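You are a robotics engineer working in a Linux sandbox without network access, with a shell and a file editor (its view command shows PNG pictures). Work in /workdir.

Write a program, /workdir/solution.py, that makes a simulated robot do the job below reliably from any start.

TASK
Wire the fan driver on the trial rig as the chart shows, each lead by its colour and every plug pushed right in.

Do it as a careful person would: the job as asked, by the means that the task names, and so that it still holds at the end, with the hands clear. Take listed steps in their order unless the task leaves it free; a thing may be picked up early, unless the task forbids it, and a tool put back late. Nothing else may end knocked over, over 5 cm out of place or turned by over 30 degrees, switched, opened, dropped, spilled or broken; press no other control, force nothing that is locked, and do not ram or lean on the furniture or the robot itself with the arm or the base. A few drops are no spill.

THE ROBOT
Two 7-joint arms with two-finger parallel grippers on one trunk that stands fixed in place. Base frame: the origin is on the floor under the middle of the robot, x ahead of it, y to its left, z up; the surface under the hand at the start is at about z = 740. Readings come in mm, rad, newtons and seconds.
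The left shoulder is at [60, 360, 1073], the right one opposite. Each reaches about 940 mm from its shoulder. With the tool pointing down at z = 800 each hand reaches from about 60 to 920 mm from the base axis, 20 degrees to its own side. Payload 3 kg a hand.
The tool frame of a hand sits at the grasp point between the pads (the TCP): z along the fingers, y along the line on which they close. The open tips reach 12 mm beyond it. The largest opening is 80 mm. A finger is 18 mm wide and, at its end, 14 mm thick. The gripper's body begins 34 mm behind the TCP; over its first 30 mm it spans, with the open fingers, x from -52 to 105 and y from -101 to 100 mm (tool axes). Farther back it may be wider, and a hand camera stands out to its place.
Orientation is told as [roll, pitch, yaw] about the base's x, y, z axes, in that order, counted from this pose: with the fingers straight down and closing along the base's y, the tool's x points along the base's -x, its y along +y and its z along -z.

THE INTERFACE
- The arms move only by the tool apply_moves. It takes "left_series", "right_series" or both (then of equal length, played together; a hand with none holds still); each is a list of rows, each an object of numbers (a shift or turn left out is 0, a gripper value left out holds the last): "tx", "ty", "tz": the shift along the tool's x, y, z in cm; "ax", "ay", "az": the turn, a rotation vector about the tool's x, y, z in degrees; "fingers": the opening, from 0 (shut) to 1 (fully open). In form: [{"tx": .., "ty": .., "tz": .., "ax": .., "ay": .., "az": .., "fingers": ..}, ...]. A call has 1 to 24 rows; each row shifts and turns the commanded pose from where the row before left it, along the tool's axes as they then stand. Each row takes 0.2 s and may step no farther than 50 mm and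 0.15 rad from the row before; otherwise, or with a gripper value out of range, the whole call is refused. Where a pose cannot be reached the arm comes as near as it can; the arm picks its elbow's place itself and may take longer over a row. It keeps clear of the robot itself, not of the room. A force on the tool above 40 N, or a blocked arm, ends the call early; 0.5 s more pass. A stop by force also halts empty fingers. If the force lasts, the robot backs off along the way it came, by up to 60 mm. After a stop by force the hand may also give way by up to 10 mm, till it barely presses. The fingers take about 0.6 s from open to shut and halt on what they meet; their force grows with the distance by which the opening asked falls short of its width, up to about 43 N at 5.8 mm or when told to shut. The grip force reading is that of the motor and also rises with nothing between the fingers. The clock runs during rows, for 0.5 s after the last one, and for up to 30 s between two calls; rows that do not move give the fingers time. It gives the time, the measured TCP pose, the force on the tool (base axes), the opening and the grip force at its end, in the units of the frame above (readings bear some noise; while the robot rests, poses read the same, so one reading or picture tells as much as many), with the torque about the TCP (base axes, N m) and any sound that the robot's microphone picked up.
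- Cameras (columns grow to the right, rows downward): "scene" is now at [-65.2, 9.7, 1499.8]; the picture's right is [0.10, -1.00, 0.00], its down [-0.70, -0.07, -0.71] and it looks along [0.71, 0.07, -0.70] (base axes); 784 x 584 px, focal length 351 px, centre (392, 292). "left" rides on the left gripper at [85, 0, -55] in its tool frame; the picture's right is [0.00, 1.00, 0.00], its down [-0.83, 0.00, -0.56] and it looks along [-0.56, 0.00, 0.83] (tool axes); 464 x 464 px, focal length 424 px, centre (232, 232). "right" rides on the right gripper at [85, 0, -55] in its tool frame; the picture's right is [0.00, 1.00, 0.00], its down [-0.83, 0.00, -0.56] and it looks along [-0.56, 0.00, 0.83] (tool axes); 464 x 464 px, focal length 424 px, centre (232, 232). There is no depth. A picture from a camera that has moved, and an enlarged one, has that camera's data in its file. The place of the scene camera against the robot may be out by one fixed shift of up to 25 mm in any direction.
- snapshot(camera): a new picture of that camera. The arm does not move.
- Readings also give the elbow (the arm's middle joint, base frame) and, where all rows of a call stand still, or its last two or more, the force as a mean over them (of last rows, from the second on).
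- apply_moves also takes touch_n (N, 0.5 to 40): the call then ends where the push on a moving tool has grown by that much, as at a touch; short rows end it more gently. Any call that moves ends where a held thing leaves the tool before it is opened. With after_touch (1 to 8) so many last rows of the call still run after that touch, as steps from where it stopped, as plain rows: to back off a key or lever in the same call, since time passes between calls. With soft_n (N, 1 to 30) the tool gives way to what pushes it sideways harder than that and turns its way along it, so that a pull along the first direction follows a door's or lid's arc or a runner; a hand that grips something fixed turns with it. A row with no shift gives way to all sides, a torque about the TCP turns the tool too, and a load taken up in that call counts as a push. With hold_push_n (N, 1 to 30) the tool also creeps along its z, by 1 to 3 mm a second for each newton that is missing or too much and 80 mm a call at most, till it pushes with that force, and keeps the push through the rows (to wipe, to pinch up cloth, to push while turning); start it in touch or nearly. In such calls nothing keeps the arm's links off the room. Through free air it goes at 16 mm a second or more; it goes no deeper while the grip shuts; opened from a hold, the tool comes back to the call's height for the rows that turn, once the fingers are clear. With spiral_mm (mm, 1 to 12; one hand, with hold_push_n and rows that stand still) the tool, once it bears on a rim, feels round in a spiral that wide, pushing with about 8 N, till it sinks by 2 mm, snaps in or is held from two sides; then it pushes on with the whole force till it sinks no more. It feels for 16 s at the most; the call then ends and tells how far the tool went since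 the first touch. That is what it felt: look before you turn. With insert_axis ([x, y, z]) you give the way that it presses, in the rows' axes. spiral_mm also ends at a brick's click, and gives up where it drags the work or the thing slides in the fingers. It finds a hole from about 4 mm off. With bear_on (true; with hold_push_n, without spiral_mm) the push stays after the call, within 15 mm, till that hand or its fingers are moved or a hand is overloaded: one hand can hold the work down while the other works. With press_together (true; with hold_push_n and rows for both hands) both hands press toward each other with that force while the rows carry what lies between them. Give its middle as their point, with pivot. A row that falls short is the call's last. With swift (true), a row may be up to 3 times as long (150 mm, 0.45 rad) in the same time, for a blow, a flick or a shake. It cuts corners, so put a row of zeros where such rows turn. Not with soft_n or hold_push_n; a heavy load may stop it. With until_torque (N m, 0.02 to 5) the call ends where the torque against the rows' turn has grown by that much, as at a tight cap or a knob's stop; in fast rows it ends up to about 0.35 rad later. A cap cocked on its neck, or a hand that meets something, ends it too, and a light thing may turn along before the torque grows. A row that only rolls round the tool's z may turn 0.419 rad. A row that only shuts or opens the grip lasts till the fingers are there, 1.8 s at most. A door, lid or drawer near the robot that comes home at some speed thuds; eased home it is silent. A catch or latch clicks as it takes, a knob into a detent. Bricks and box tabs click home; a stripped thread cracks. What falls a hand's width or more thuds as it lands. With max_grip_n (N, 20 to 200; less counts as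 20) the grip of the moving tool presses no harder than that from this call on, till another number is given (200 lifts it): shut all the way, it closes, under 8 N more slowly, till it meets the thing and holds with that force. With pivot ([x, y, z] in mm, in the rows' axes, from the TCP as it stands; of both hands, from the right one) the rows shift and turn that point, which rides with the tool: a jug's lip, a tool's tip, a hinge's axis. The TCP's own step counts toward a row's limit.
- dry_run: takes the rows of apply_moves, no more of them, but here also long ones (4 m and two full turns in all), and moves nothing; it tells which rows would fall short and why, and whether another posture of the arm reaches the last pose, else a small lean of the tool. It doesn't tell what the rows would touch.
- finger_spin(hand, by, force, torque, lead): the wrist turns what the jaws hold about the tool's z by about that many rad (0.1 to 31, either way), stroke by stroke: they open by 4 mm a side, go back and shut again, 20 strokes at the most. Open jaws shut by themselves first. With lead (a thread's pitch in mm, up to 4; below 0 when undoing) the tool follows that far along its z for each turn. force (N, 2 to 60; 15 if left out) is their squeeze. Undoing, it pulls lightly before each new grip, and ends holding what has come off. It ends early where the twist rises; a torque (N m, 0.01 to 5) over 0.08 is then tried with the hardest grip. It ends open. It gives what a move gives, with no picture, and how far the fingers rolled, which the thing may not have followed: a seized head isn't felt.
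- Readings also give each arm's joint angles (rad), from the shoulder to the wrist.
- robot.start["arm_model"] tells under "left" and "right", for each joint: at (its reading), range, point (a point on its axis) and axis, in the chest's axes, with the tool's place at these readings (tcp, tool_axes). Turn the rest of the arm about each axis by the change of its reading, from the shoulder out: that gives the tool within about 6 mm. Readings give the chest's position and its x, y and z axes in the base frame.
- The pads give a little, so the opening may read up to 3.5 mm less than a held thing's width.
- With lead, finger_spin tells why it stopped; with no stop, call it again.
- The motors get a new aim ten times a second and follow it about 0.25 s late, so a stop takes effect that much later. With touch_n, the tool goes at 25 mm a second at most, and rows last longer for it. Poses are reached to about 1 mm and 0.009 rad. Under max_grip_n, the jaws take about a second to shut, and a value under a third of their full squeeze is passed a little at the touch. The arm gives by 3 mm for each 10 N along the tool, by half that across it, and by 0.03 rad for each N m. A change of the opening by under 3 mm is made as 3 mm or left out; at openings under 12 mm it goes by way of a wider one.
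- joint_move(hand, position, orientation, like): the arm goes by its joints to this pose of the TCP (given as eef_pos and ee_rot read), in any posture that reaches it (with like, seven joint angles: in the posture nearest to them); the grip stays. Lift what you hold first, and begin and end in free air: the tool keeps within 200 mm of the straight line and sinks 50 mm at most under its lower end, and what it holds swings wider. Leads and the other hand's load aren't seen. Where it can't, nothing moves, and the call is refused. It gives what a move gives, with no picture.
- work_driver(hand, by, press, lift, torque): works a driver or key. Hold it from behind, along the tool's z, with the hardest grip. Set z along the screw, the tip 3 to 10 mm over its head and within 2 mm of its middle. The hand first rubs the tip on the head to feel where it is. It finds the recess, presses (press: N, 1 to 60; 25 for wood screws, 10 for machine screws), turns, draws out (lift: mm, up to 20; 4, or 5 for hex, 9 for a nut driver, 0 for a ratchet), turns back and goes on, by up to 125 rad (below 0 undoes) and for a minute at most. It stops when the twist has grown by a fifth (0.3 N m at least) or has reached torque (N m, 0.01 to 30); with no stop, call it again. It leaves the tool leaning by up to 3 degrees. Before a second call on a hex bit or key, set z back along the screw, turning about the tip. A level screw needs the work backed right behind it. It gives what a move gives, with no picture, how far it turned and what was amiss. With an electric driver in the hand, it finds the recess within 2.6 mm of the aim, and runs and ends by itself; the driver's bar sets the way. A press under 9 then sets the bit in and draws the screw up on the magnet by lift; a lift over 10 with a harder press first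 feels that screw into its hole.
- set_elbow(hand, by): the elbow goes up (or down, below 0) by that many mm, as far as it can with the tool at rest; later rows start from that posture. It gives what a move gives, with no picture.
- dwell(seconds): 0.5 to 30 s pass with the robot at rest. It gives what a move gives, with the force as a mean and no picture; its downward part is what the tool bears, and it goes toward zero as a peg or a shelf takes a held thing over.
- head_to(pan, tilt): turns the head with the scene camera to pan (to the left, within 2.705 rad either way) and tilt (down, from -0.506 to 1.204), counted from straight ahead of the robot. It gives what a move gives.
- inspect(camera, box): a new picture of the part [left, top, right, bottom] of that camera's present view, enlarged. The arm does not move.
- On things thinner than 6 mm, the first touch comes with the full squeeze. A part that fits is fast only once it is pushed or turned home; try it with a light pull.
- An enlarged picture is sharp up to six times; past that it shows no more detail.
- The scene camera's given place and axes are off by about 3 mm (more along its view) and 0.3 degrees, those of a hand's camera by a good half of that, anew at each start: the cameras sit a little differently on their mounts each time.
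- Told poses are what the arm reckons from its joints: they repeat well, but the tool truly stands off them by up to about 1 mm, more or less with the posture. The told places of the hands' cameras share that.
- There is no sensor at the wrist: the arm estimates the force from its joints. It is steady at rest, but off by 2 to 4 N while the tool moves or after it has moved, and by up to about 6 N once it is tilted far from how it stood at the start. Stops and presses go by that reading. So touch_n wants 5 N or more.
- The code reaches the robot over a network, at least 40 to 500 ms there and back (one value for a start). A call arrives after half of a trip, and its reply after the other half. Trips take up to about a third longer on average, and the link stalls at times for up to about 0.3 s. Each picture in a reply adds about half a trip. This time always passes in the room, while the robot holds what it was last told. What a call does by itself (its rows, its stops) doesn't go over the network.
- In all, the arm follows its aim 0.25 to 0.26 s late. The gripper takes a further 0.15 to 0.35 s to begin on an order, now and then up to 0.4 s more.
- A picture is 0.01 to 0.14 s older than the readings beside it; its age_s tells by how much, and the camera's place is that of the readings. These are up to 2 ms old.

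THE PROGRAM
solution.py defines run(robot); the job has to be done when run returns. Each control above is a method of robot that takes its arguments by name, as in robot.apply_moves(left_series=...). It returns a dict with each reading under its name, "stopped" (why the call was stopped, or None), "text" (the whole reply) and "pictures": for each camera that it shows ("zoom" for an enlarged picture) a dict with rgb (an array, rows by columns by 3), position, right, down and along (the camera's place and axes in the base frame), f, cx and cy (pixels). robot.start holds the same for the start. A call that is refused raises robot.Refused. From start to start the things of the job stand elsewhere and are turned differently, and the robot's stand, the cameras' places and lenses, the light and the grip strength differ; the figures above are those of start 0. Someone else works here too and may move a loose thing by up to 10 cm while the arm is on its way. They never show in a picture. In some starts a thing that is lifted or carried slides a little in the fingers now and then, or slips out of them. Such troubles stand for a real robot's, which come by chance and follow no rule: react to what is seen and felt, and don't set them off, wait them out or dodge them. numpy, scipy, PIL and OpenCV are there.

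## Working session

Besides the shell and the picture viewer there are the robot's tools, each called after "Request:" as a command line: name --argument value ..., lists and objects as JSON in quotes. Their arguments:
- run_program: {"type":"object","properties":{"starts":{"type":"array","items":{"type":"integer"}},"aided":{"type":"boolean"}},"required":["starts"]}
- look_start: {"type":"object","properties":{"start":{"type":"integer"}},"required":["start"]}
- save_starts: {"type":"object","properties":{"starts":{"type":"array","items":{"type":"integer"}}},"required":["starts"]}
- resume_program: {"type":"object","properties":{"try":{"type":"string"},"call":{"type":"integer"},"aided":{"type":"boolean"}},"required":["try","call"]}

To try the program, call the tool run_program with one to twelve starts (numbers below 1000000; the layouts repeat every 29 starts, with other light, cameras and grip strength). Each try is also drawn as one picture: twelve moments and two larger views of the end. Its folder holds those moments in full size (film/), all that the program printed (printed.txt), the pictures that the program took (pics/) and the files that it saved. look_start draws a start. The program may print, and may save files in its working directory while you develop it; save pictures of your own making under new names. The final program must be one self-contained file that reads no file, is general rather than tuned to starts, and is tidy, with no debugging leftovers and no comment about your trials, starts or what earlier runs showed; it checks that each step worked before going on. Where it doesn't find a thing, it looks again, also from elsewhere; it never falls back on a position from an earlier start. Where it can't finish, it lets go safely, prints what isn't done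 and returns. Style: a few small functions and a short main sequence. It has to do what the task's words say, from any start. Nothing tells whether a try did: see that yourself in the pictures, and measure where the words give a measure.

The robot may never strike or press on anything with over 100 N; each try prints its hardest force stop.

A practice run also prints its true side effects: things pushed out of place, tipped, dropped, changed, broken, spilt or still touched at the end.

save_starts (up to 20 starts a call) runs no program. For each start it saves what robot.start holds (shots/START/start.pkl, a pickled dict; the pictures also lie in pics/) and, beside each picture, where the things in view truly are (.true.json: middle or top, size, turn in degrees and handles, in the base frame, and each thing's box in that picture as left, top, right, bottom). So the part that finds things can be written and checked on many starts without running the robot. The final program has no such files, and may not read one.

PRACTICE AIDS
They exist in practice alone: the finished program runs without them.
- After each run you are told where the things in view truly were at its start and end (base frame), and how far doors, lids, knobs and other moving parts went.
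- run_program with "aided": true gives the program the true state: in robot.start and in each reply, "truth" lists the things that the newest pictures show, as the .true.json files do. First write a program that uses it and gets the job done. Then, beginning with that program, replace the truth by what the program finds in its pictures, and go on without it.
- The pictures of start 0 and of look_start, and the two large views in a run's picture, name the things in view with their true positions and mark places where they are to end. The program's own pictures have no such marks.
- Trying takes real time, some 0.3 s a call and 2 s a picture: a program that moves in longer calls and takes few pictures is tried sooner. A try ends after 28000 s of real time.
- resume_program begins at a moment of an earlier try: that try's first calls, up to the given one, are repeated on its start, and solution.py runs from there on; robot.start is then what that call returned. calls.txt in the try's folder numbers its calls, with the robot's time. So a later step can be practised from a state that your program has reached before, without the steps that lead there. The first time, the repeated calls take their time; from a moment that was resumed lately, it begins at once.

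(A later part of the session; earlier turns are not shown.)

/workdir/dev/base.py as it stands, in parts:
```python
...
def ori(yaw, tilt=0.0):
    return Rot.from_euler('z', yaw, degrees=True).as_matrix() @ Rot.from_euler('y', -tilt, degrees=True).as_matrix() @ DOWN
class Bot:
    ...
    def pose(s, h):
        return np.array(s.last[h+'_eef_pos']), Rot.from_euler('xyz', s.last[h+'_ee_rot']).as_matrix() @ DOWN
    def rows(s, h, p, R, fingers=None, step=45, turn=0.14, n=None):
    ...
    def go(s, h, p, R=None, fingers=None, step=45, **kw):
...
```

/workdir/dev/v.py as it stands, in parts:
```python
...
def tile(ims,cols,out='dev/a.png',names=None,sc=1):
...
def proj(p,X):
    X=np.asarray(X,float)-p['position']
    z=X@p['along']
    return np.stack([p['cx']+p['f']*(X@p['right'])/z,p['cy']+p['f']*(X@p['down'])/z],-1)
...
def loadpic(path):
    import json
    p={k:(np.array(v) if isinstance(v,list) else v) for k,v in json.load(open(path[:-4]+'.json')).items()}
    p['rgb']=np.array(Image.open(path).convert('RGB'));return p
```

View /workdir/dev/a.png

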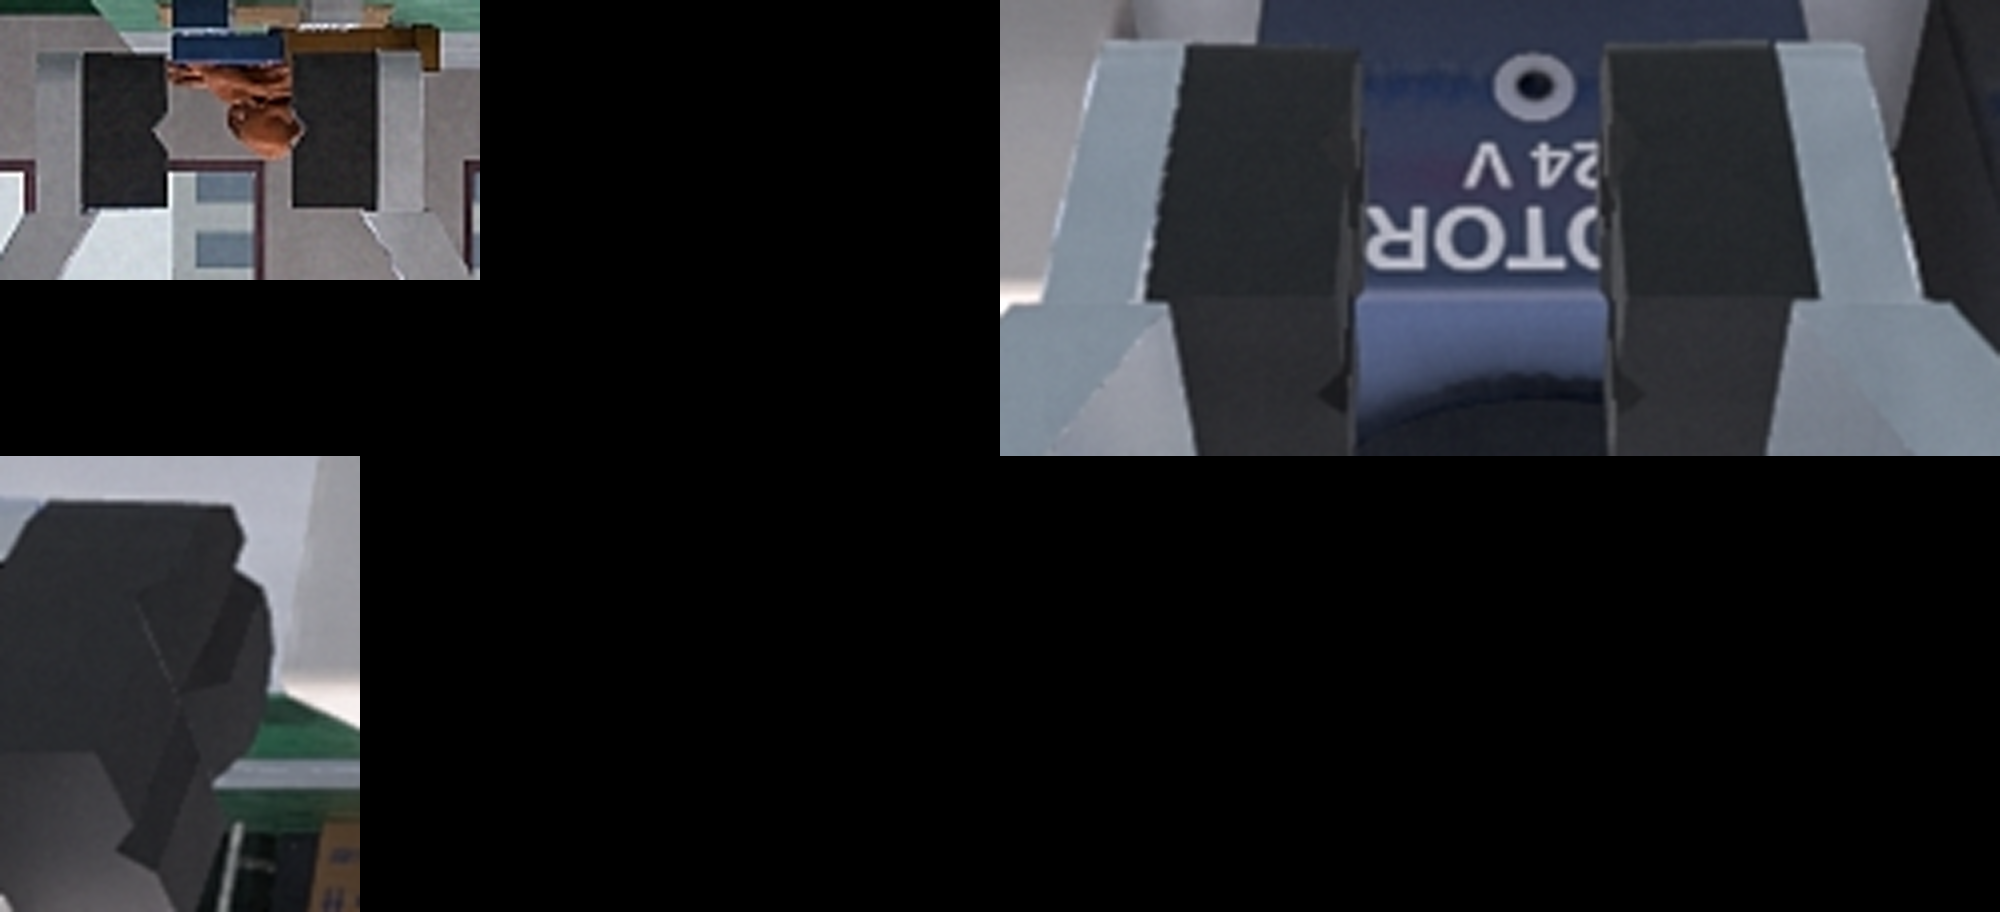

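```bash
cd /workdir; cat dev/base.py > solution.py; cat >> solution.py <<'E'
def run(robot):
    b=Bot(robot)
    P={}
    def snap(n,c,box=None):
        r=robot.snapshot(camera=c) if box is None else robot.inspect(camera=c,box=box)
        P[n]=(list(r['pictures'].values())[0],{h:b.pose(h) for h in('left','right')})
        print(n,[(t['name'],t['centre'],t.get('yaw'),t.get('tilt')) for t in r.get('truth',[]) if t['name']=='green plug'])
    def fine(h,p,R,**kw):
        b.go(h,p,R,**kw); b.go(h,p,R,**kw)
    T=20
    b.go('left',[450,480,1050],ori(0))
    R=ori(-92.7,T)
    fw=np.array([np.cos(np.radians(-92.7)),np.sin(np.radians(-92.7)),0])
    c=np.array([523,-34,747.])
    g=c-fw*5+[0,0,8.5]
    b.go('right',g+[0,0,60],R,fingers=0.4); snap('pre','right')
    fine('right',g+[0,0,12],R); snap('pre2','right')
    b.go('right',g,R,step=4,touch_n=6); snap('down','right')
    b.last=robot.apply_moves(right_series=[dict(fingers=0)]); print(b.last['text'])
    snap('shut','right')
    b.go('right',g+[0,0,60],R,step=20); snap('up','right')
    snap('upz','right',[152,304,312,464])
    R=ori(0,T)
    b.go('right',[620,68,800],R); snap('front','right')
    snap('frontz','right',[152,304,312,464])
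    b.go('left',[640,330,830],ori(-90,25))
    fine('right',[660,68,783],R); snap('near','right'); snap('nearz','right',[152,304,312,464])
    snap('side','left'); snap('sidez','left',[150,250,364,464])
    fine('right',[660,68,773],R); snap('low','right'); snap('lowz','right',[152,304,312,464])
    pickle.dump(P,open('P.pkl','wb'))
E
```

```text
(no output)
```

Request:
run_program --starts '[0]' --aided true

```text
start 0: the program ran to its end; ended at 25 s after 27 calls; force stops 0; side effects: tr green lead b is still touched; picture: runs/006_start0/film.png
truly, at the start (base frame, mm): red lead middle [616.0, 149.0, 743.0]; red plug middle [593.0, 404.0, 747.0], turned -161.0 degrees; red plug middle [643.0, -105.0, 747.0], turned 6.0 degrees; blue lead middle [662.0, -20.0, 743.0]; blue plug middle [672.0, 195.0, 747.0], turned 168.0 degrees; blue plug middle [652.0, -237.0, 747.0], turned 4.0 degrees; green lead middle [535.0, 217.0, 743.0]; green plug middle [548.0, 468.0, 747.0], turned 177.0 degrees; green plug middle [523.0, -34.0, 747.0], turned -2.0 degrees; yellow lead middle [585.0, 174.0, 743.0]; yellow plug middle [608.0, 475.0, 747.0], turned -4.0 degrees; yellow plug middle [567.0, -126.0, 747.0], turned 175.0 degrees
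truly, at the end (base frame, mm): red lead middle [616.0, 149.0, 743.0]; red plug middle [593.0, 404.0, 747.0], turned -161.0 degrees; red plug middle [643.0, -105.0, 747.0], turned 6.0 degrees; blue lead middle [662.0, -20.0, 743.0]; blue plug middle [672.0, 195.0, 747.0], turned 168.0 degrees; green lead middle [544.0, 221.0, 746.0]; green plug middle [547.0, 461.0, 747.0], turned 172.0 degrees; green plug middle [666.0, 68.0, 765.0], turned 89.0 degrees; yellow lead middle [585.0, 174.0, 743.0]; yellow plug middle [608.0, 475.0, 747.0], turned -4.0 degrees; yellow plug middle [567.0, -126.0, 747.0], turned 175.0 degrees; wiring chart middle [1047.0, 242.0, 873.0], turned -74.0 degrees
 0.2, 1073.0]
chest axes: [[1.0, 0.0, 0.0], [0.0, 1.0, 0.0], [0.0, 0.0, 1.0]]
head pan, tilt: [0.098, 0.782]
shut [('green plug', [548.0, 468.0, 747.0], 177.0, 90), ('green plug', [522.0, -34.0, 747.0], -3.0, 90)]
right go [523.2 -29.  815.5] -> [523.  -28.6 815.7] rot [-0.004, -0.355, -1.614] F [0.1, 0.4, -1.4] gap 12.7 stop None [] t 11.8 2.0 q [1.59, 0.923, -0.977, 1.916, 0.586, 0.99, 1.946]
up [('green plug', [548.0, 460.0, 747.0], 177.0, 90), ('green plug', [523.0, -35.0, 807.0], -1.0, 90)]
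upz [('green plug', [548.0, 460.0, 747.0], 177.0, 90), ('green plug', [523.0, -35.0, 807.0], -1.0, 90)]
right go [620  68 800] -> [621.6  67.5 800.2] rot [0.001, -0.348, -0.004] F [-1.2, 0.2, -0.2] gap 12.7 stop None [] t 15.3 6.2 q [1.168, 0.871, -0.522, 1.752, 0.361, 0.374, 0.543]
front [('green plug', [545.0, 461.0, 747.0], -2.0, 90), ('green plug', [627.0, 68.0, 792.0], 89.0, 90)]
frontz [('green plug', [545.0, 461.0, 747.0], -2.0, 90), ('green plug', [627.0, 68.0, 792.0], 88.0, 90)]
left go [640 330 830] -> [641.2 331.  830.1] rot [0.002, -0.438, -1.576] F [-0.3, -0.5, 1.7] gap 79.9 stop None [] t 18.8 5.0 q [0.044, 0.504, -0.077, 2.04, 0.731, 0.752, -2.182]
right go [660  68 783] -> [659.7  68.5 783.8] rot [0.005, -0.348, 0.001] F [0.5, -0.3, -1.5] gap 12.7 stop None [] t 20.4 3.0 q [1.07, 0.969, -0.482, 1.593, 0.361, 0.41, 0.513]
right go [660  68 783] -> [660.   68.3 781.8] rot [-0.004, -0.347, -0.003] F [-0.7, -0.1, 1.6] gap 12.7 stop None [] t 22.0 2.2 q [1.077, 0.977, -0.49, 1.587, 0.358, 0.419, 0.527]
near [('green plug', [547.0, 461.0, 747.0], 0.0, 90), ('green plug', [666.0, 68.0, 773.0], 89.0, 90)]
nearz [('green plug', [547.0, 461.0, 747.0], 0.0, 90), ('green plug', [666.0, 68.0, 773.0], 89.0, 90)]
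side [('green plug', [547.0, 461.0, 747.0], 0.0, 90), ('green plug', [666.0, 68.0, 773.0], 89.0, 90)]
sidez [('green plug', [547.0, 461.0, 747.0], 0.0, 90), ('green plug', [666.0, 68.0, 773.0], 89.0, 90)]
right go [660  68 773] -> [660.1  67.5 773.1] rot [0.005, -0.353, 0.0] F [-0.5, 1.3, 2.3] gap 12.7 stop None [] t 23.5 1.3 q [1.065, 0.991, -0.476, 1.587, 0.363, 0.393, 0.518]
right go [660  68 773] -> [660.3  67.7 773.3] rot [-0.004, -0.349, 0.004] F [-1.0, 0.4, -1.0] gap 12.7 stop None [] t 24.4 1.5 q [1.068, 0.993, -0.48, 1.58, 0.36, 0.405, 0.522]
low [('green plug', [547.0, 461.0, 747.0], 172.0, 90), ('green plug', [666.0, 68.0, 765.0], 89.0, 90)]
lowz [('green plug', [547.0, 461.0, 747.0], 172.0, 90), ('green plug', [666.0, 68.0, 765.0], 89.0, 90)]
```

```bash
cd /workdir; grep -v -E "^(left_|chest|head)" runs/006_start0/printed.txt | head -30 | cut -c1-220; python3 - <<'E'
import sys; sys.path.insert(0,'dev')
from v import *
P=pickle.load(open('runs/006_start0/P.pkl','rb'))
n=['pre','pre2','down','shut','up','upz','front','near','nearz','side','sidez','low']
tile([P[k][0]['rgb'] for k in n],4,'dev/a.png',n)
E
```

```text
left go [ 450  480 1050] -> [ 450.2  479.1 1051.1] rot [0.0, 0.002, -0.002] F [-2.8, 0.0, 0.2] gap 79.9 stop None [] t 2.4 1.2 q [-0.103, -0.408, -0.183, 2.541, -0.087, 1.005, -0.229]
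right go [523.2 -29.  815.5] -> [523.2 -28.5 815.7] rot [-0.002, -0.349, -1.618] F [0.3, 0.7, 0.2] gap 32.1 stop None [] t 5.5 1.6 q [1.457, 0.791, -0.82, 1.937, 0.386, 0.915, 2.072]
pre [('green plug', [548.0, 468.0, 747.0], 177.0, 90), ('green plug', [523.0, -34.0, 747.0], -2.0, 90)]
right go [523.2 -29.  767.5] -> [523.4 -29.2 767.2] rot [-0.002, -0.351, -1.616] F [-0.5, 1.2, 0.0] gap 32.1 stop None [] t 6.7 0.6 q [1.484, 0.948, -0.838, 1.899, 0.557, 0.888, 1.988]
right go [523.2 -29.  767.5] -> [523.6 -30.1 767.3] rot [0.004, -0.347, -1.618] F [0.7, 0.2, -0.5] gap 32.1 stop None [] t 7.5 0.4 q [1.499, 0.96, -0.855, 1.902, 0.581, 0.887, 1.976]
pre2 [('green plug', [548.0, 468.0, 747.0], 177.0, 90), ('green plug', [523.0, -34.0, 747.0], -2.0, 90)]
right go [523.2 -29.  755.5] -> [522.7 -28.3 755.9] rot [0.004, -0.349, -1.618] F [0.6, -0.3, 0.4] gap 32.1 stop None [] t 8.9 0.7 q [1.489, 0.979, -0.836, 1.892, 0.59, 0.874, 1.979]
down [('green plug', [548.0, 468.0, 747.0], 177.0, 90), ('green plug', [523.0, -34.0, 747.0], -2.0, 90)]
clock: 10.4
right_eef_pos: [522.7, -28.4, 755.7]
right_ee_rot: [0.004, -0.349, -1.618]
right_wrist_force: [1.0, -0.4, 0.8]
right_mean force: [1.03, -0.36, 0.78]
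right_ft_torque: [0.01, 0.19, -0.01]
right_finger_gap: 12.7
right_finger_force: 42.8
right_joint angles: [1.489, 0.979, -0.836, 1.892, 0.59, 0.874, 1.979]
right_elbow: [145.0, -73.1, 1203.0]
right joints allow a turn about the tool's z of: [0.349, -6.283]
shut [('green plug', [548.0, 468.0, 747.0], 177.0, 90), ('green plug', [522.0, -34.0, 747.0], -3.0, 90)]
right go [523.2 -29.  815.5] -> [523.  -28.6 815.7] rot [-0.004, -0.355, -1.614] F [0.1, 0.4, -1.4] gap 12.7 stop None [] t 11.8 2.0 q [1.59, 0.923, -0.977, 1.916, 0.586, 0.99, 1.946]
up [('green plug', [548.0, 460.0, 747.0], 177.0, 90), ('green plug', [523.0, -35.0, 807.0], -1.0, 90)]
upz [('green plug', [548.0, 460.0, 747.0], 177.0, 90), ('green plug', [523.0, -35.0, 807.0], -1.0, 90)]
right go [620  68 800] -> [621.6  67.5 800.2] rot [0.001, -0.348, -0.004] F [-1.2, 0.2, -0.2] gap 12.7 stop None [] t 15.3 6.2 q [1.168, 0.871, -0.522, 1.752, 0.361, 0.374, 0.543]
front [('green plug', [545.0, 461.0, 747.0], -2.0, 90), ('green plug', [627.0, 68.0, 792.0], 89.0, 90)]
frontz [('green plug', [545.0, 461.0, 747.0], -2.0, 90), ('green plug', [627.0, 68.0, 792.0], 88.0, 90)]
left go [640 330 830] -> [641.2 331.  830.1] rot [0.002, -0.438, -1.576] F [-0.3, -0.5, 1.7] gap 79.9 stop None [] t 18.8 5.0 q [0.044, 0.504, -0.077, 2.04, 0.731, 0.752, -2.182]
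right go [660  68 783] -> [659.7  68.5 783.8] rot [0.005, -0.348, 0.001] F [0.5, -0.3, -1.5] gap 12.7 stop None [] t 20.4 3.0 q [1.07, 0.969, -0.482, 1.593, 0.361, 0.41, 0.513]
right go [660  68 783] -> [660.   68.3 781.8] rot [-0.004, -0.347, -0.003] F [-0.7, -0.1, 1.6] gap 12.7 stop None [] t 22.0 2.2 q [1.077, 0.977, -0.49, 1.587, 0.358, 0.419, 0.527]
near [('green plug', [547.0, 461.0, 747.0], 0.0, 90), ('green plug', [666.0, 68.0, 773.0], 89.0, 90)]
```

View /workdir/dev/a.png

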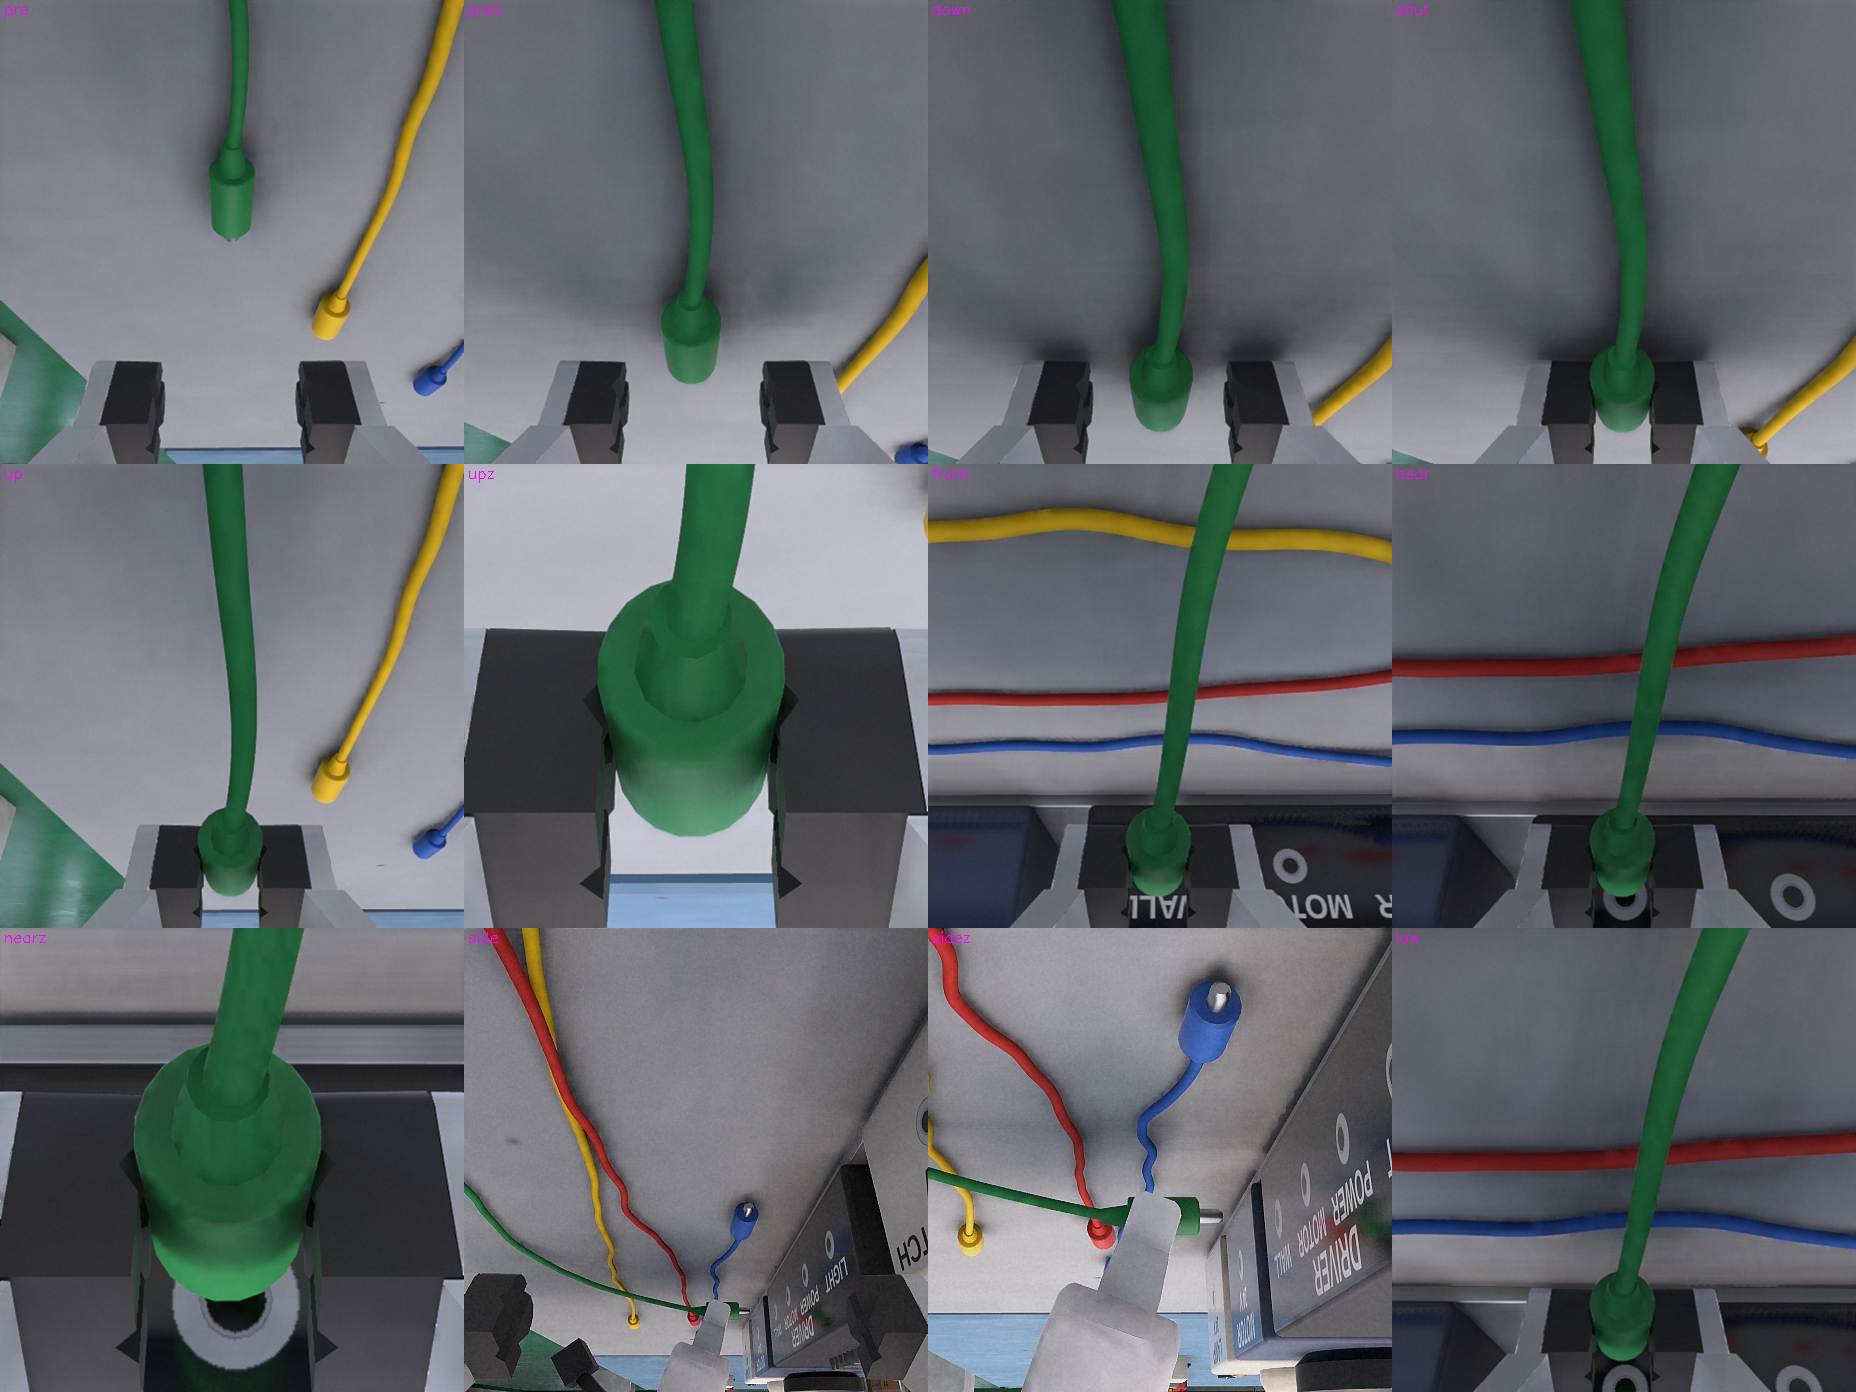

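```bash
cd /workdir; cat dev/base.py > solution.py; cat >> solution.py <<'E'
def run(robot):
    b=Bot(robot)
    b.last=robot.dwell(seconds=0.5)
    P={}
    def snap(n,c,box=None):
        r=robot.snapshot(camera=c) if box is None else robot.inspect(camera=c,box=box)
        P[n]=(list(r['pictures'].values())[0],{h:b.pose(h) for h in('left','right')})
        print(n,[(t['name'],t['centre'],t.get('yaw'),t.get('tilt')) for t in r.get('truth',[]) if t['name']=='green plug'])
    def rel(d,n=1,**kw):
        p,R=b.pose('right'); t=R.T@np.array(d,float)/10/n
        b.last=r=robot.apply_moves(right_series=[dict(tx=t[0],ty=t[1],tz=t[2])]*n,**kw)
        print(d,kw,np.round(b.pose('right')[0]-p,1),r['right_eef_pos'],r['right_ee_rot'],r['right_wrist_force'],r['right_ft_torque'],r['stopped'],r['clock'],[l for l in r['text'].split('\n') if not l.startswith(('left','right','chest','head','clock'))])
    print(b.pose('right')[0])
    for d in [(0,0,0),(0,0,0),(0,0,9),(0,0,0),(0,0.5,0),(0,0.5,0),(0,0.5,0),(0,-0.5,0),(0,-0.5,0),(0,-0.5,0),(0,0,0.3),(0,0,0.3),(0,0,-0.3),(0,0,-0.3),(-10,0,0),(10,0,0),(-10,0,0),(10,0,0)]: rel(d)
    rel((16,0,0),4)
    snap('a','left',[200,330,340,464])
    for i in range(12):
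        rel((2,0,0),1)
        if b.last['stopped'] or b.last['right_wrist_force'][0]<-30: break
        if i%2: snap(f'b{i}','left',[200,330,340,464])
    snap('c','left',[200,330,340,464])
    pickle.dump(P,open('P.pkl','wb'))
E
```

```text
(no output)
```

Request:
resume_program --try "runs/006_start0" --call 27 --aided true

```text
start 0: the program ran to its end; ended at 54 s after 39 calls; force stops 0; side effects: tr green lead b is still touched; picture: runs/007_start0/film.png
truly, at the start (base frame, mm): red lead middle [616.0, 149.0, 743.0]; red plug middle [593.0, 404.0, 747.0], turned -161.0 degrees; red plug middle [643.0, -105.0, 747.0], turned 6.0 degrees; blue lead middle [662.0, -20.0, 743.0]; blue plug middle [672.0, 195.0, 747.0], turned 168.0 degrees; blue plug middle [652.0, -237.0, 747.0], turned 4.0 degrees; green lead middle [535.0, 217.0, 743.0]; green plug middle [548.0, 468.0, 747.0], turned 177.0 degrees; green plug middle [523.0, -34.0, 747.0], turned -2.0 degrees; yellow lead middle [585.0, 174.0, 743.0]; yellow plug middle [608.0, 475.0, 747.0], turned -4.0 degrees; yellow plug middle [567.0, -126.0, 747.0], turned 175.0 degrees
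truly, at the end (base frame, mm): red lead middle [616.0, 149.0, 743.0]; red plug middle [593.0, 404.0, 747.0], turned -161.0 degrees; red plug middle [643.0, -105.0, 747.0], turned 6.0 degrees; blue lead middle [662.0, -20.0, 743.0]; blue plug middle [672.0, 195.0, 747.0], turned 168.0 degrees; blue plug middle [652.0, -237.0, 747.0], turned 4.0 degrees; green lead middle [558.0, 222.0, 748.0]; green plug middle [547.0, 461.0, 747.0], turned 3.0 degrees; green plug middle [696.0, 69.0, 774.0], turned 90.0 degrees; yellow lead middle [585.0, 174.0, 743.0]; yellow plug middle [608.0, 475.0, 747.0], turned -4.0 degrees; wiring chart middle [1047.0, 242.0, 873.0], turned -74.0 degrees
0.2] [-0.14, 0.04, 0.04] None 40.1 []
(10, 0, 0) {} [ 9.2  0.6 -0.4] [659.7, 67.9, 782.2] [-0.003, -0.347, 0.004] [-2.3, 1.1, -0.1] [-0.09, -0.08, 0.07] None 41.0 []
(16, 0, 0) {} [16.5  0.2 -0.5] [676.2, 68.1, 781.7] [-0.002, -0.349, 0.002] [-1.0, 0.2, 0.5] [0.03, -0.08, 0.05] None 42.4 []
a [('green plug', [547.0, 461.0, 747.0], 2.0, 90), ('green plug', [682.0, 68.0, 773.0], 89.0, 90)]
(2, 0, 0) {} [ 2.1 -0.1  0. ] [678.3, 68.0, 781.7] [-0.002, -0.349, 0.002] [-1.1, 0.6, 0.0] [0.07, -0.01, 0.06] None 43.4 []
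(2, 0, 0) {} [ 2.2 -0.3  0.4] [680.5, 67.7, 782.1] [-0.002, -0.349, 0.002] [-1.1, 1.1, -0.1] [-0.09, 0.0, -0.08] None 44.2 []
b1 [('green plug', [547.0, 461.0, 747.0], 2.0, 90), ('green plug', [687.0, 68.0, 773.0], 89.0, 90)]
(2, 0, 0) {} [ 1.4  0.4 -0.5] [681.9, 68.1, 781.6] [-0.004, -0.348, 0.002] [-3.5, 0.9, 0.1] [-0.17, -0.01, 0.02] None 45.2 []
(2, 0, 0) {} [0.5 0.1 0. ] [682.4, 68.2, 781.6] [-0.004, -0.346, 0.003] [-6.9, 0.3, 1.0] [-0.17, 0.06, 0.01] None 46.0 []
b3 [('green plug', [547.0, 461.0, 747.0], 3.0, 90), ('green plug', [688.0, 68.0, 773.0], 89.0, 90)]
(2, 0, 0) {} [0.3 0.  0.1] [682.7, 68.2, 781.7] [-0.004, -0.344, 0.002] [-12.9, -1.8, 2.2] [-0.2, 0.09, -0.04] None 47.0 []
(2, 0, 0) {} [2.7 0.7 0.9] [685.4, 68.9, 782.6] [-0.003, -0.346, 0.002] [-10.7, -1.6, 2.6] [-0.11, 0.08, 0.02] None 47.9 []
b5 [('green plug', [547.0, 461.0, 747.0], 3.0, 90), ('green plug', [691.0, 69.0, 774.0], 90.0, 90)]
(2, 0, 0) {} [0.4 0.1 0.1] [685.8, 69.0, 782.7] [-0.005, -0.346, 0.002] [-15.0, -3.4, 5.0] [-0.09, 0.12, -0.03] None 48.9 []
(2, 0, 0) {} [ 0.7 -0.2  0. ] [686.5, 68.8, 782.7] [-0.003, -0.342, 0.004] [-18.6, -1.8, 4.4] [-0.1, 0.08, 0.03] None 49.9 []
b7 [('green plug', [547.0, 461.0, 747.0], 3.0, 90), ('green plug', [692.0, 69.0, 774.0], 89.0, 90)]
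(2, 0, 0) {} [ 3.3 -0.1  0.1] [689.8, 68.7, 782.8] [-0.003, -0.344, 0.004] [-17.1, -2.7, 4.4] [0.03, -0.11, 0.12] None 50.9 ['heard: snap']
(2, 0, 0) {} [ 0.8  0.  -0.2] [690.6, 68.7, 782.6] [-0.005, -0.342, 0.004] [-20.9, -3.6, 4.5] [-0.04, -0.07, 0.01] None 51.7 []
b9 [('green plug', [547.0, 461.0, 747.0], 3.0, 90), ('green plug', [696.0, 69.0, 774.0], 90.0, 90)]
(2, 0, 0) {} [0. 0. 0.] [690.6, 68.7, 782.6] [-0.005, -0.34, 0.003] [-26.2, -5.6, 5.5] [-0.05, -0.05, 0.01] None 52.7 []
(2, 0, 0) {} [0.1 0.1 0. ] [690.7, 68.8, 782.6] [-0.007, -0.335, 0.005] [-31.8, -7.7, 7.2] [-0.08, 0.03, 0.0] None 53.5 []
c [('green plug', [547.0, 461.0, 747.0], 3.0, 90), ('green plug', [696.0, 69.0, 774.0], 90.0, 90)]
```

```bash
cd /workdir; head -22 runs/007_start0/printed.txt | cut -c1-200; python3 - <<'E'
import sys; sys.path.insert(0,'dev')
from v import *
P=pickle.load(open('runs/007_start0/P.pkl','rb'))
n=['a','b3','b7','c']
tile([P[k][0]['rgb'][::-1,::-1] for k in n],4,'dev/a.png',n)
E
```

```text
[660.4  67.5 773.4]
(0, 0, 0) {} [0. 0. 0.] [660.4, 67.5, 773.4] [-0.002, -0.349, 0.002] [-0.8, 0.6, -1.0] [-0.15, 0.05, 0.18] None 26.8 []
(0, 0, 0) {} [0. 0. 0.] [660.4, 67.5, 773.4] [-0.002, -0.349, 0.002] [-0.7, 0.6, -0.9] [-0.15, 0.07, 0.18] None 27.6 []
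(0, 0, 9) {} [-0.5  0.4  8.5] [659.9, 67.9, 781.9] [-0.003, -0.347, 0.001] [-0.5, 0.7, 0.9] [-0.04, 0.13, -0.06] None 28.5 []
(0, 0, 0) {} [0.1 0.3 0.5] [660.0, 68.2, 782.4] [-0.001, -0.349, 0.002] [-0.7, 0.4, 0.2] [0.01, 0.09, 0.0] None 29.4 []
(0, 0.5, 0) {} [ 0.   0.  -0.1] [660.0, 68.2, 782.3] [-0.003, -0.349, 0.002] [-0.6, 0.4, 0.4] [0.02, 0.11, 0.0] None 30.2 []
(0, 0.5, 0) {} [0.1 1.1 0. ] [660.1, 69.3, 782.3] [-0.003, -0.349, 0.002] [-0.4, 0.2, -0.1] [0.04, 0.07, 0.08] None 31.0 []
(0, 0.5, 0) {} [ 0.   0.  -0.1] [660.1, 69.3, 782.2] [-0.001, -0.349, 0.002] [-0.2, 0.4, -0.1] [0.02, 0.09, 0.08] None 31.8 []
(0, -0.5, 0) {} [0.  0.  0.1] [660.1, 69.3, 782.3] [-0.001, -0.349, 0.002] [-0.3, 0.3, -0.1] [0.03, 0.08, 0.09] None 32.6 []
(0, -0.5, 0) {} [-0.1 -1.4 -0.2] [660.0, 67.9, 782.1] [-0.001, -0.349, 0.002] [-0.8, 0.5, -0.4] [0.05, 0.1, 0.06] None 33.5 []
(0, -0.5, 0) {} [0.1 0.1 0.1] [660.1, 68.0, 782.2] [-0.001, -0.349, 0.002] [-0.8, 0.5, -0.4] [0.05, 0.09, 0.07] None 34.3 []
(0, 0, 0.3) {} [-0.1  0.   0. ] [660.0, 68.0, 782.2] [-0.003, -0.349, 0.002] [-0.8, 0.5, -0.2] [0.06, 0.09, 0.07] None 35.1 []
(0, 0, 0.3) {} [0.1 0.  0. ] [660.1, 68.0, 782.2] [-0.003, -0.349, 0.002] [-0.8, 0.5, -0.3] [0.05, 0.1, 0.07] None 35.9 []
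(0, 0, -0.3) {} [0. 0. 0.] [660.1, 68.0, 782.2] [-0.001, -0.349, 0.002] [-0.8, 0.5, -0.3] [0.06, 0.09, 0.08] None 36.7 []
(0, 0, -0.3) {} [0. 0. 0.] [660.1, 68.0, 782.2] [-0.003, -0.349, 0.002] [-0.8, 0.5, -0.4] [0.05, 0.09, 0.07] None 37.6 []
(-10, 0, 0) {} [-9.7 -0.9 -0.3] [650.4, 67.1, 781.9] [-0.003, -0.349, 0.002] [0.6, 0.0, -0.2] [0.07, 0.11, 0.03] None 38.5 []
(10, 0, 0) {} [8.8 1.2 0.2] [659.2, 68.3, 782.1] [-0.004, -0.347, 0.003] [-0.8, 0.7, 0.1] [-0.05, 0.08, 0.07] None 39.3 []
(-10, 0, 0) {} [-8.7 -1.   0.5] [650.5, 67.3, 782.6] [-0.002, -0.349, 0.001] [0.1, 1.6, 0.2] [-0.14, 0.04, 0.04] None 40.1 []
(10, 0, 0) {} [ 9.2  0.6 -0.4] [659.7, 67.9, 782.2] [-0.003, -0.347, 0.004] [-2.3, 1.1, -0.1] [-0.09, -0.08, 0.07] None 41.0 []
(16, 0, 0) {} [16.5  0.2 -0.5] [676.2, 68.1, 781.7] [-0.002, -0.349, 0.002] [-1.0, 0.2, 0.5] [0.03, -0.08, 0.05] None 42.4 []
a [('green plug', [547.0, 461.0, 747.0], 2.0, 90), ('green plug', [682.0, 68.0, 773.0], 89.0, 90)]
(2, 0, 0) {} [ 2.1 -0.1  0. ] [678.3, 68.0, 781.7] [-0.002, -0.349, 0.002] [-1.1, 0.6, 0.0] [0.07, -0.01, 0.06] None 43.4 []
```

View /workdir/dev/a.png

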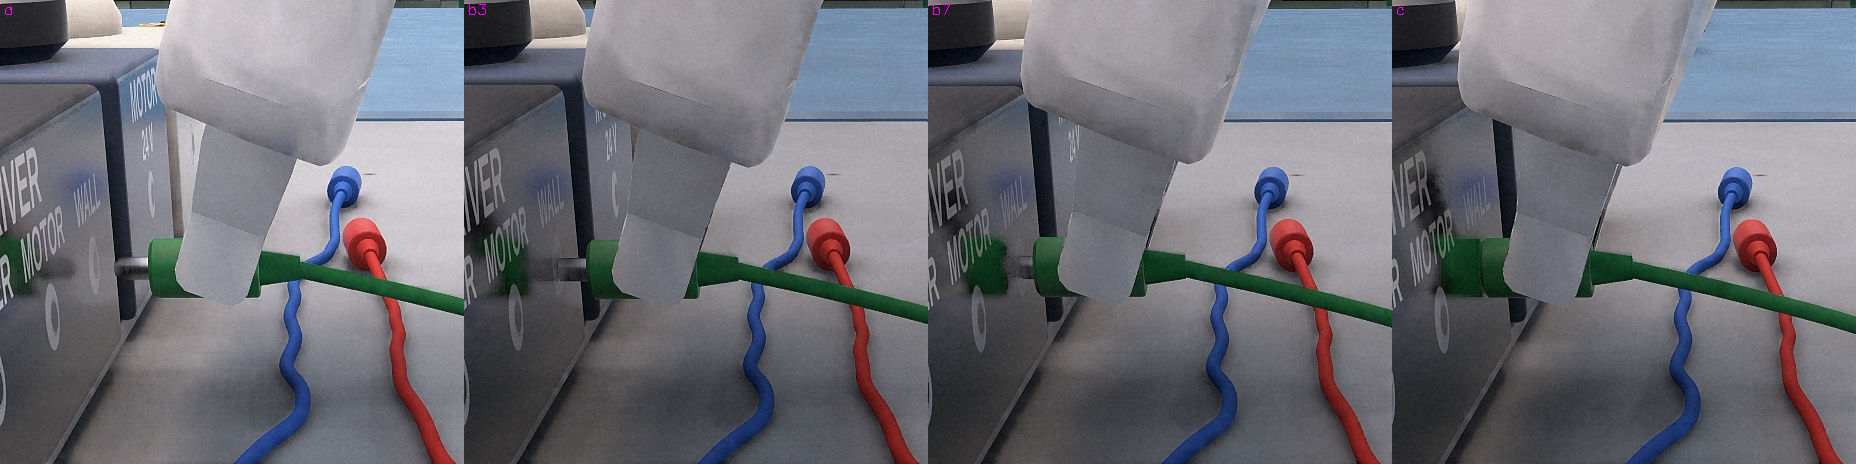

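```bash
cd /workdir; python3 - <<'E'
import sys; sys.path.insert(0,'dev')
from v import *
np.set_printoptions(precision=1,suppress=True)
PP=pickle.load(open('runs/005_start0/P.pkl','rb'))
P={k:v[0] for k,v in PP.items()}
for i in (4,5): P[f'z{i}']=loadpic(f'runs/004_start0/pics/00{i}_zoom.png')
def line(im,p,pts,c):
    q=proj(p,np.array(pts,float))*2+0.5
    cv2.polylines(im,[np.round(q*16).astype(np.int32)],False,c,1,cv2.LINE_AA,4)
def box(im,p,x0,x1,y0,y1,z0,z1,c=(255,0,0)):
    for z in (z0,z1): line(im,p,[(x0,y0,z),(x1,y0,z),(x1,y1,z),(x0,y1,z),(x0,y0,z)],c)
    for y in (y0,y1): line(im,p,[(x0,y,z0),(x0,y,z1)],c)
def circ(im,p,x,y,z,r,c=(0,255,0)):
    a=np.linspace(0,2*np.pi,50); line(im,p,np.c_[x+r*np.cos(a),y+r*np.sin(a),z+0*a],c)
ims=[]
for k in ['r1','rtop','rtop2','side','r0','ltop']:
    p=P[k]; im=cv2.resize(p['rgb'],None,fx=2,fy=2,interpolation=cv2.INTER_CUBIC)
    X=709.5; dz=1.3 if k[0]=='r' else -1.7
    if k!='ltop':
        box(im,p,X,X+90,-205,-116,744+dz,814+dz); box(im,p,X,X+110,-91,9,744+dz,814+dz)
        circ(im,p,X+55,-41,816+dz,42); circ(im,p,X+55,-41,834+dz,42); circ(im,p,X+45,-160.5,826+dz,36)
    if k in('ltop','rtop'):
        box(im,p,X,X+100,34,264,744+dz,814+dz); box(im,p,X,X+90,288,378,744+dz,814+dz)
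    ims.append(im[400:] if k!='side' else im[:528])
tile(ims,2,'dev/a.png')
E
```

```text
(no output)
```

View /workdir/dev/a.png

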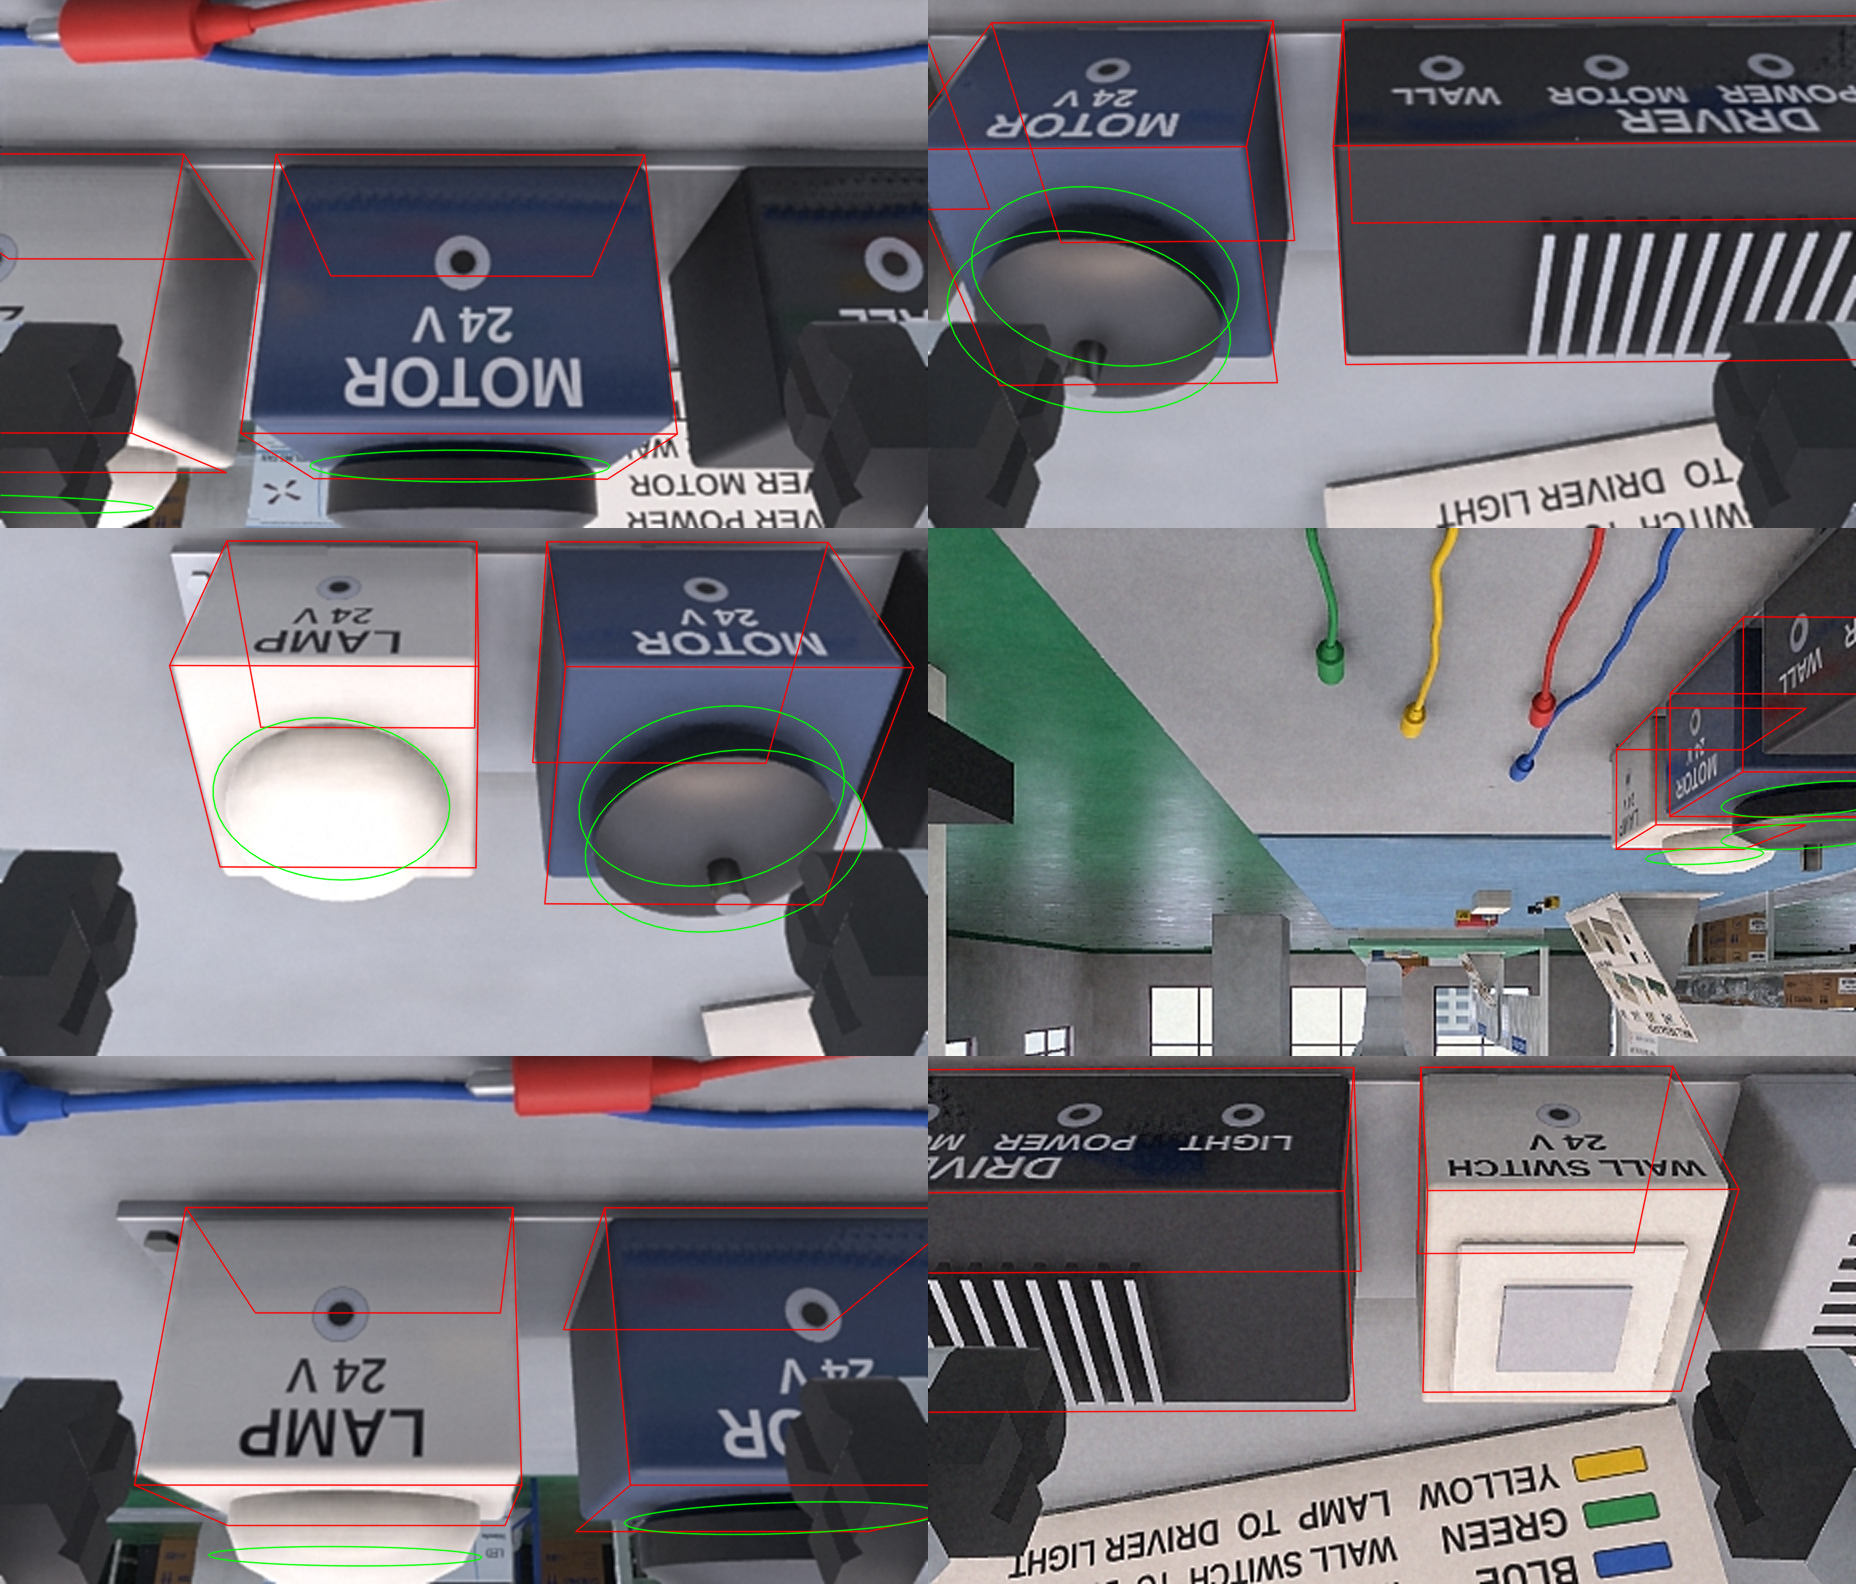

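```bash
cd /workdir; cat dev/base.py > solution.py; cat >> solution.py <<'E'
def proj(p,X):
    X=np.asarray(X,float)-p['position']
    z=X@p['along']
    return np.stack([p['cx']+p['f']*(X@p['right'])/z,p['cy']+p['f']*(X@p['down'])/z],-1)
def run(robot):
    b=Bot(robot)
    P={'truth':robot.start.get('truth')}
    def both(pl,Rl,pr,Rr):
        n=max(len(b.rows('left',np.array(pl,float),Rl)),len(b.rows('right',np.array(pr,float),Rr)))
        b.last=robot.apply_moves(left_series=b.rows('left',np.array(pl,float),Rl,n=n),right_series=b.rows('right',np.array(pr,float),Rr,n=n))
    both([450,490,1060],ori(0),[450,-470,1060],ori(0))
    s=robot.snapshot(camera='scene')['pictures']['scene']; P['scene']=s
    P['z']=[]
    for y0,y1 in [(-520,-130),(-140,260),(250,640)]:
        q=proj(s,[[x,y,z] for x,z in((380,740),(860,780)) for y in(y0,y1)])
        box=[int(max(0,q[:,0].min())),int(q[:,1].min()),int(min(784,q[:,0].max())),int(q[:,1].max())]
        P['z'].append(robot.inspect(camera='scene',box=box)['pictures']['zoom'])
    both([570,270,900],ori(0,15),[570,-110,900],ori(0,15))
    for h in('left','right'): P[h]=robot.snapshot(camera=h)['pictures'][h]
    pickle.dump(P,open('P.pkl','wb'))
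E
```

```text
(no output)
```

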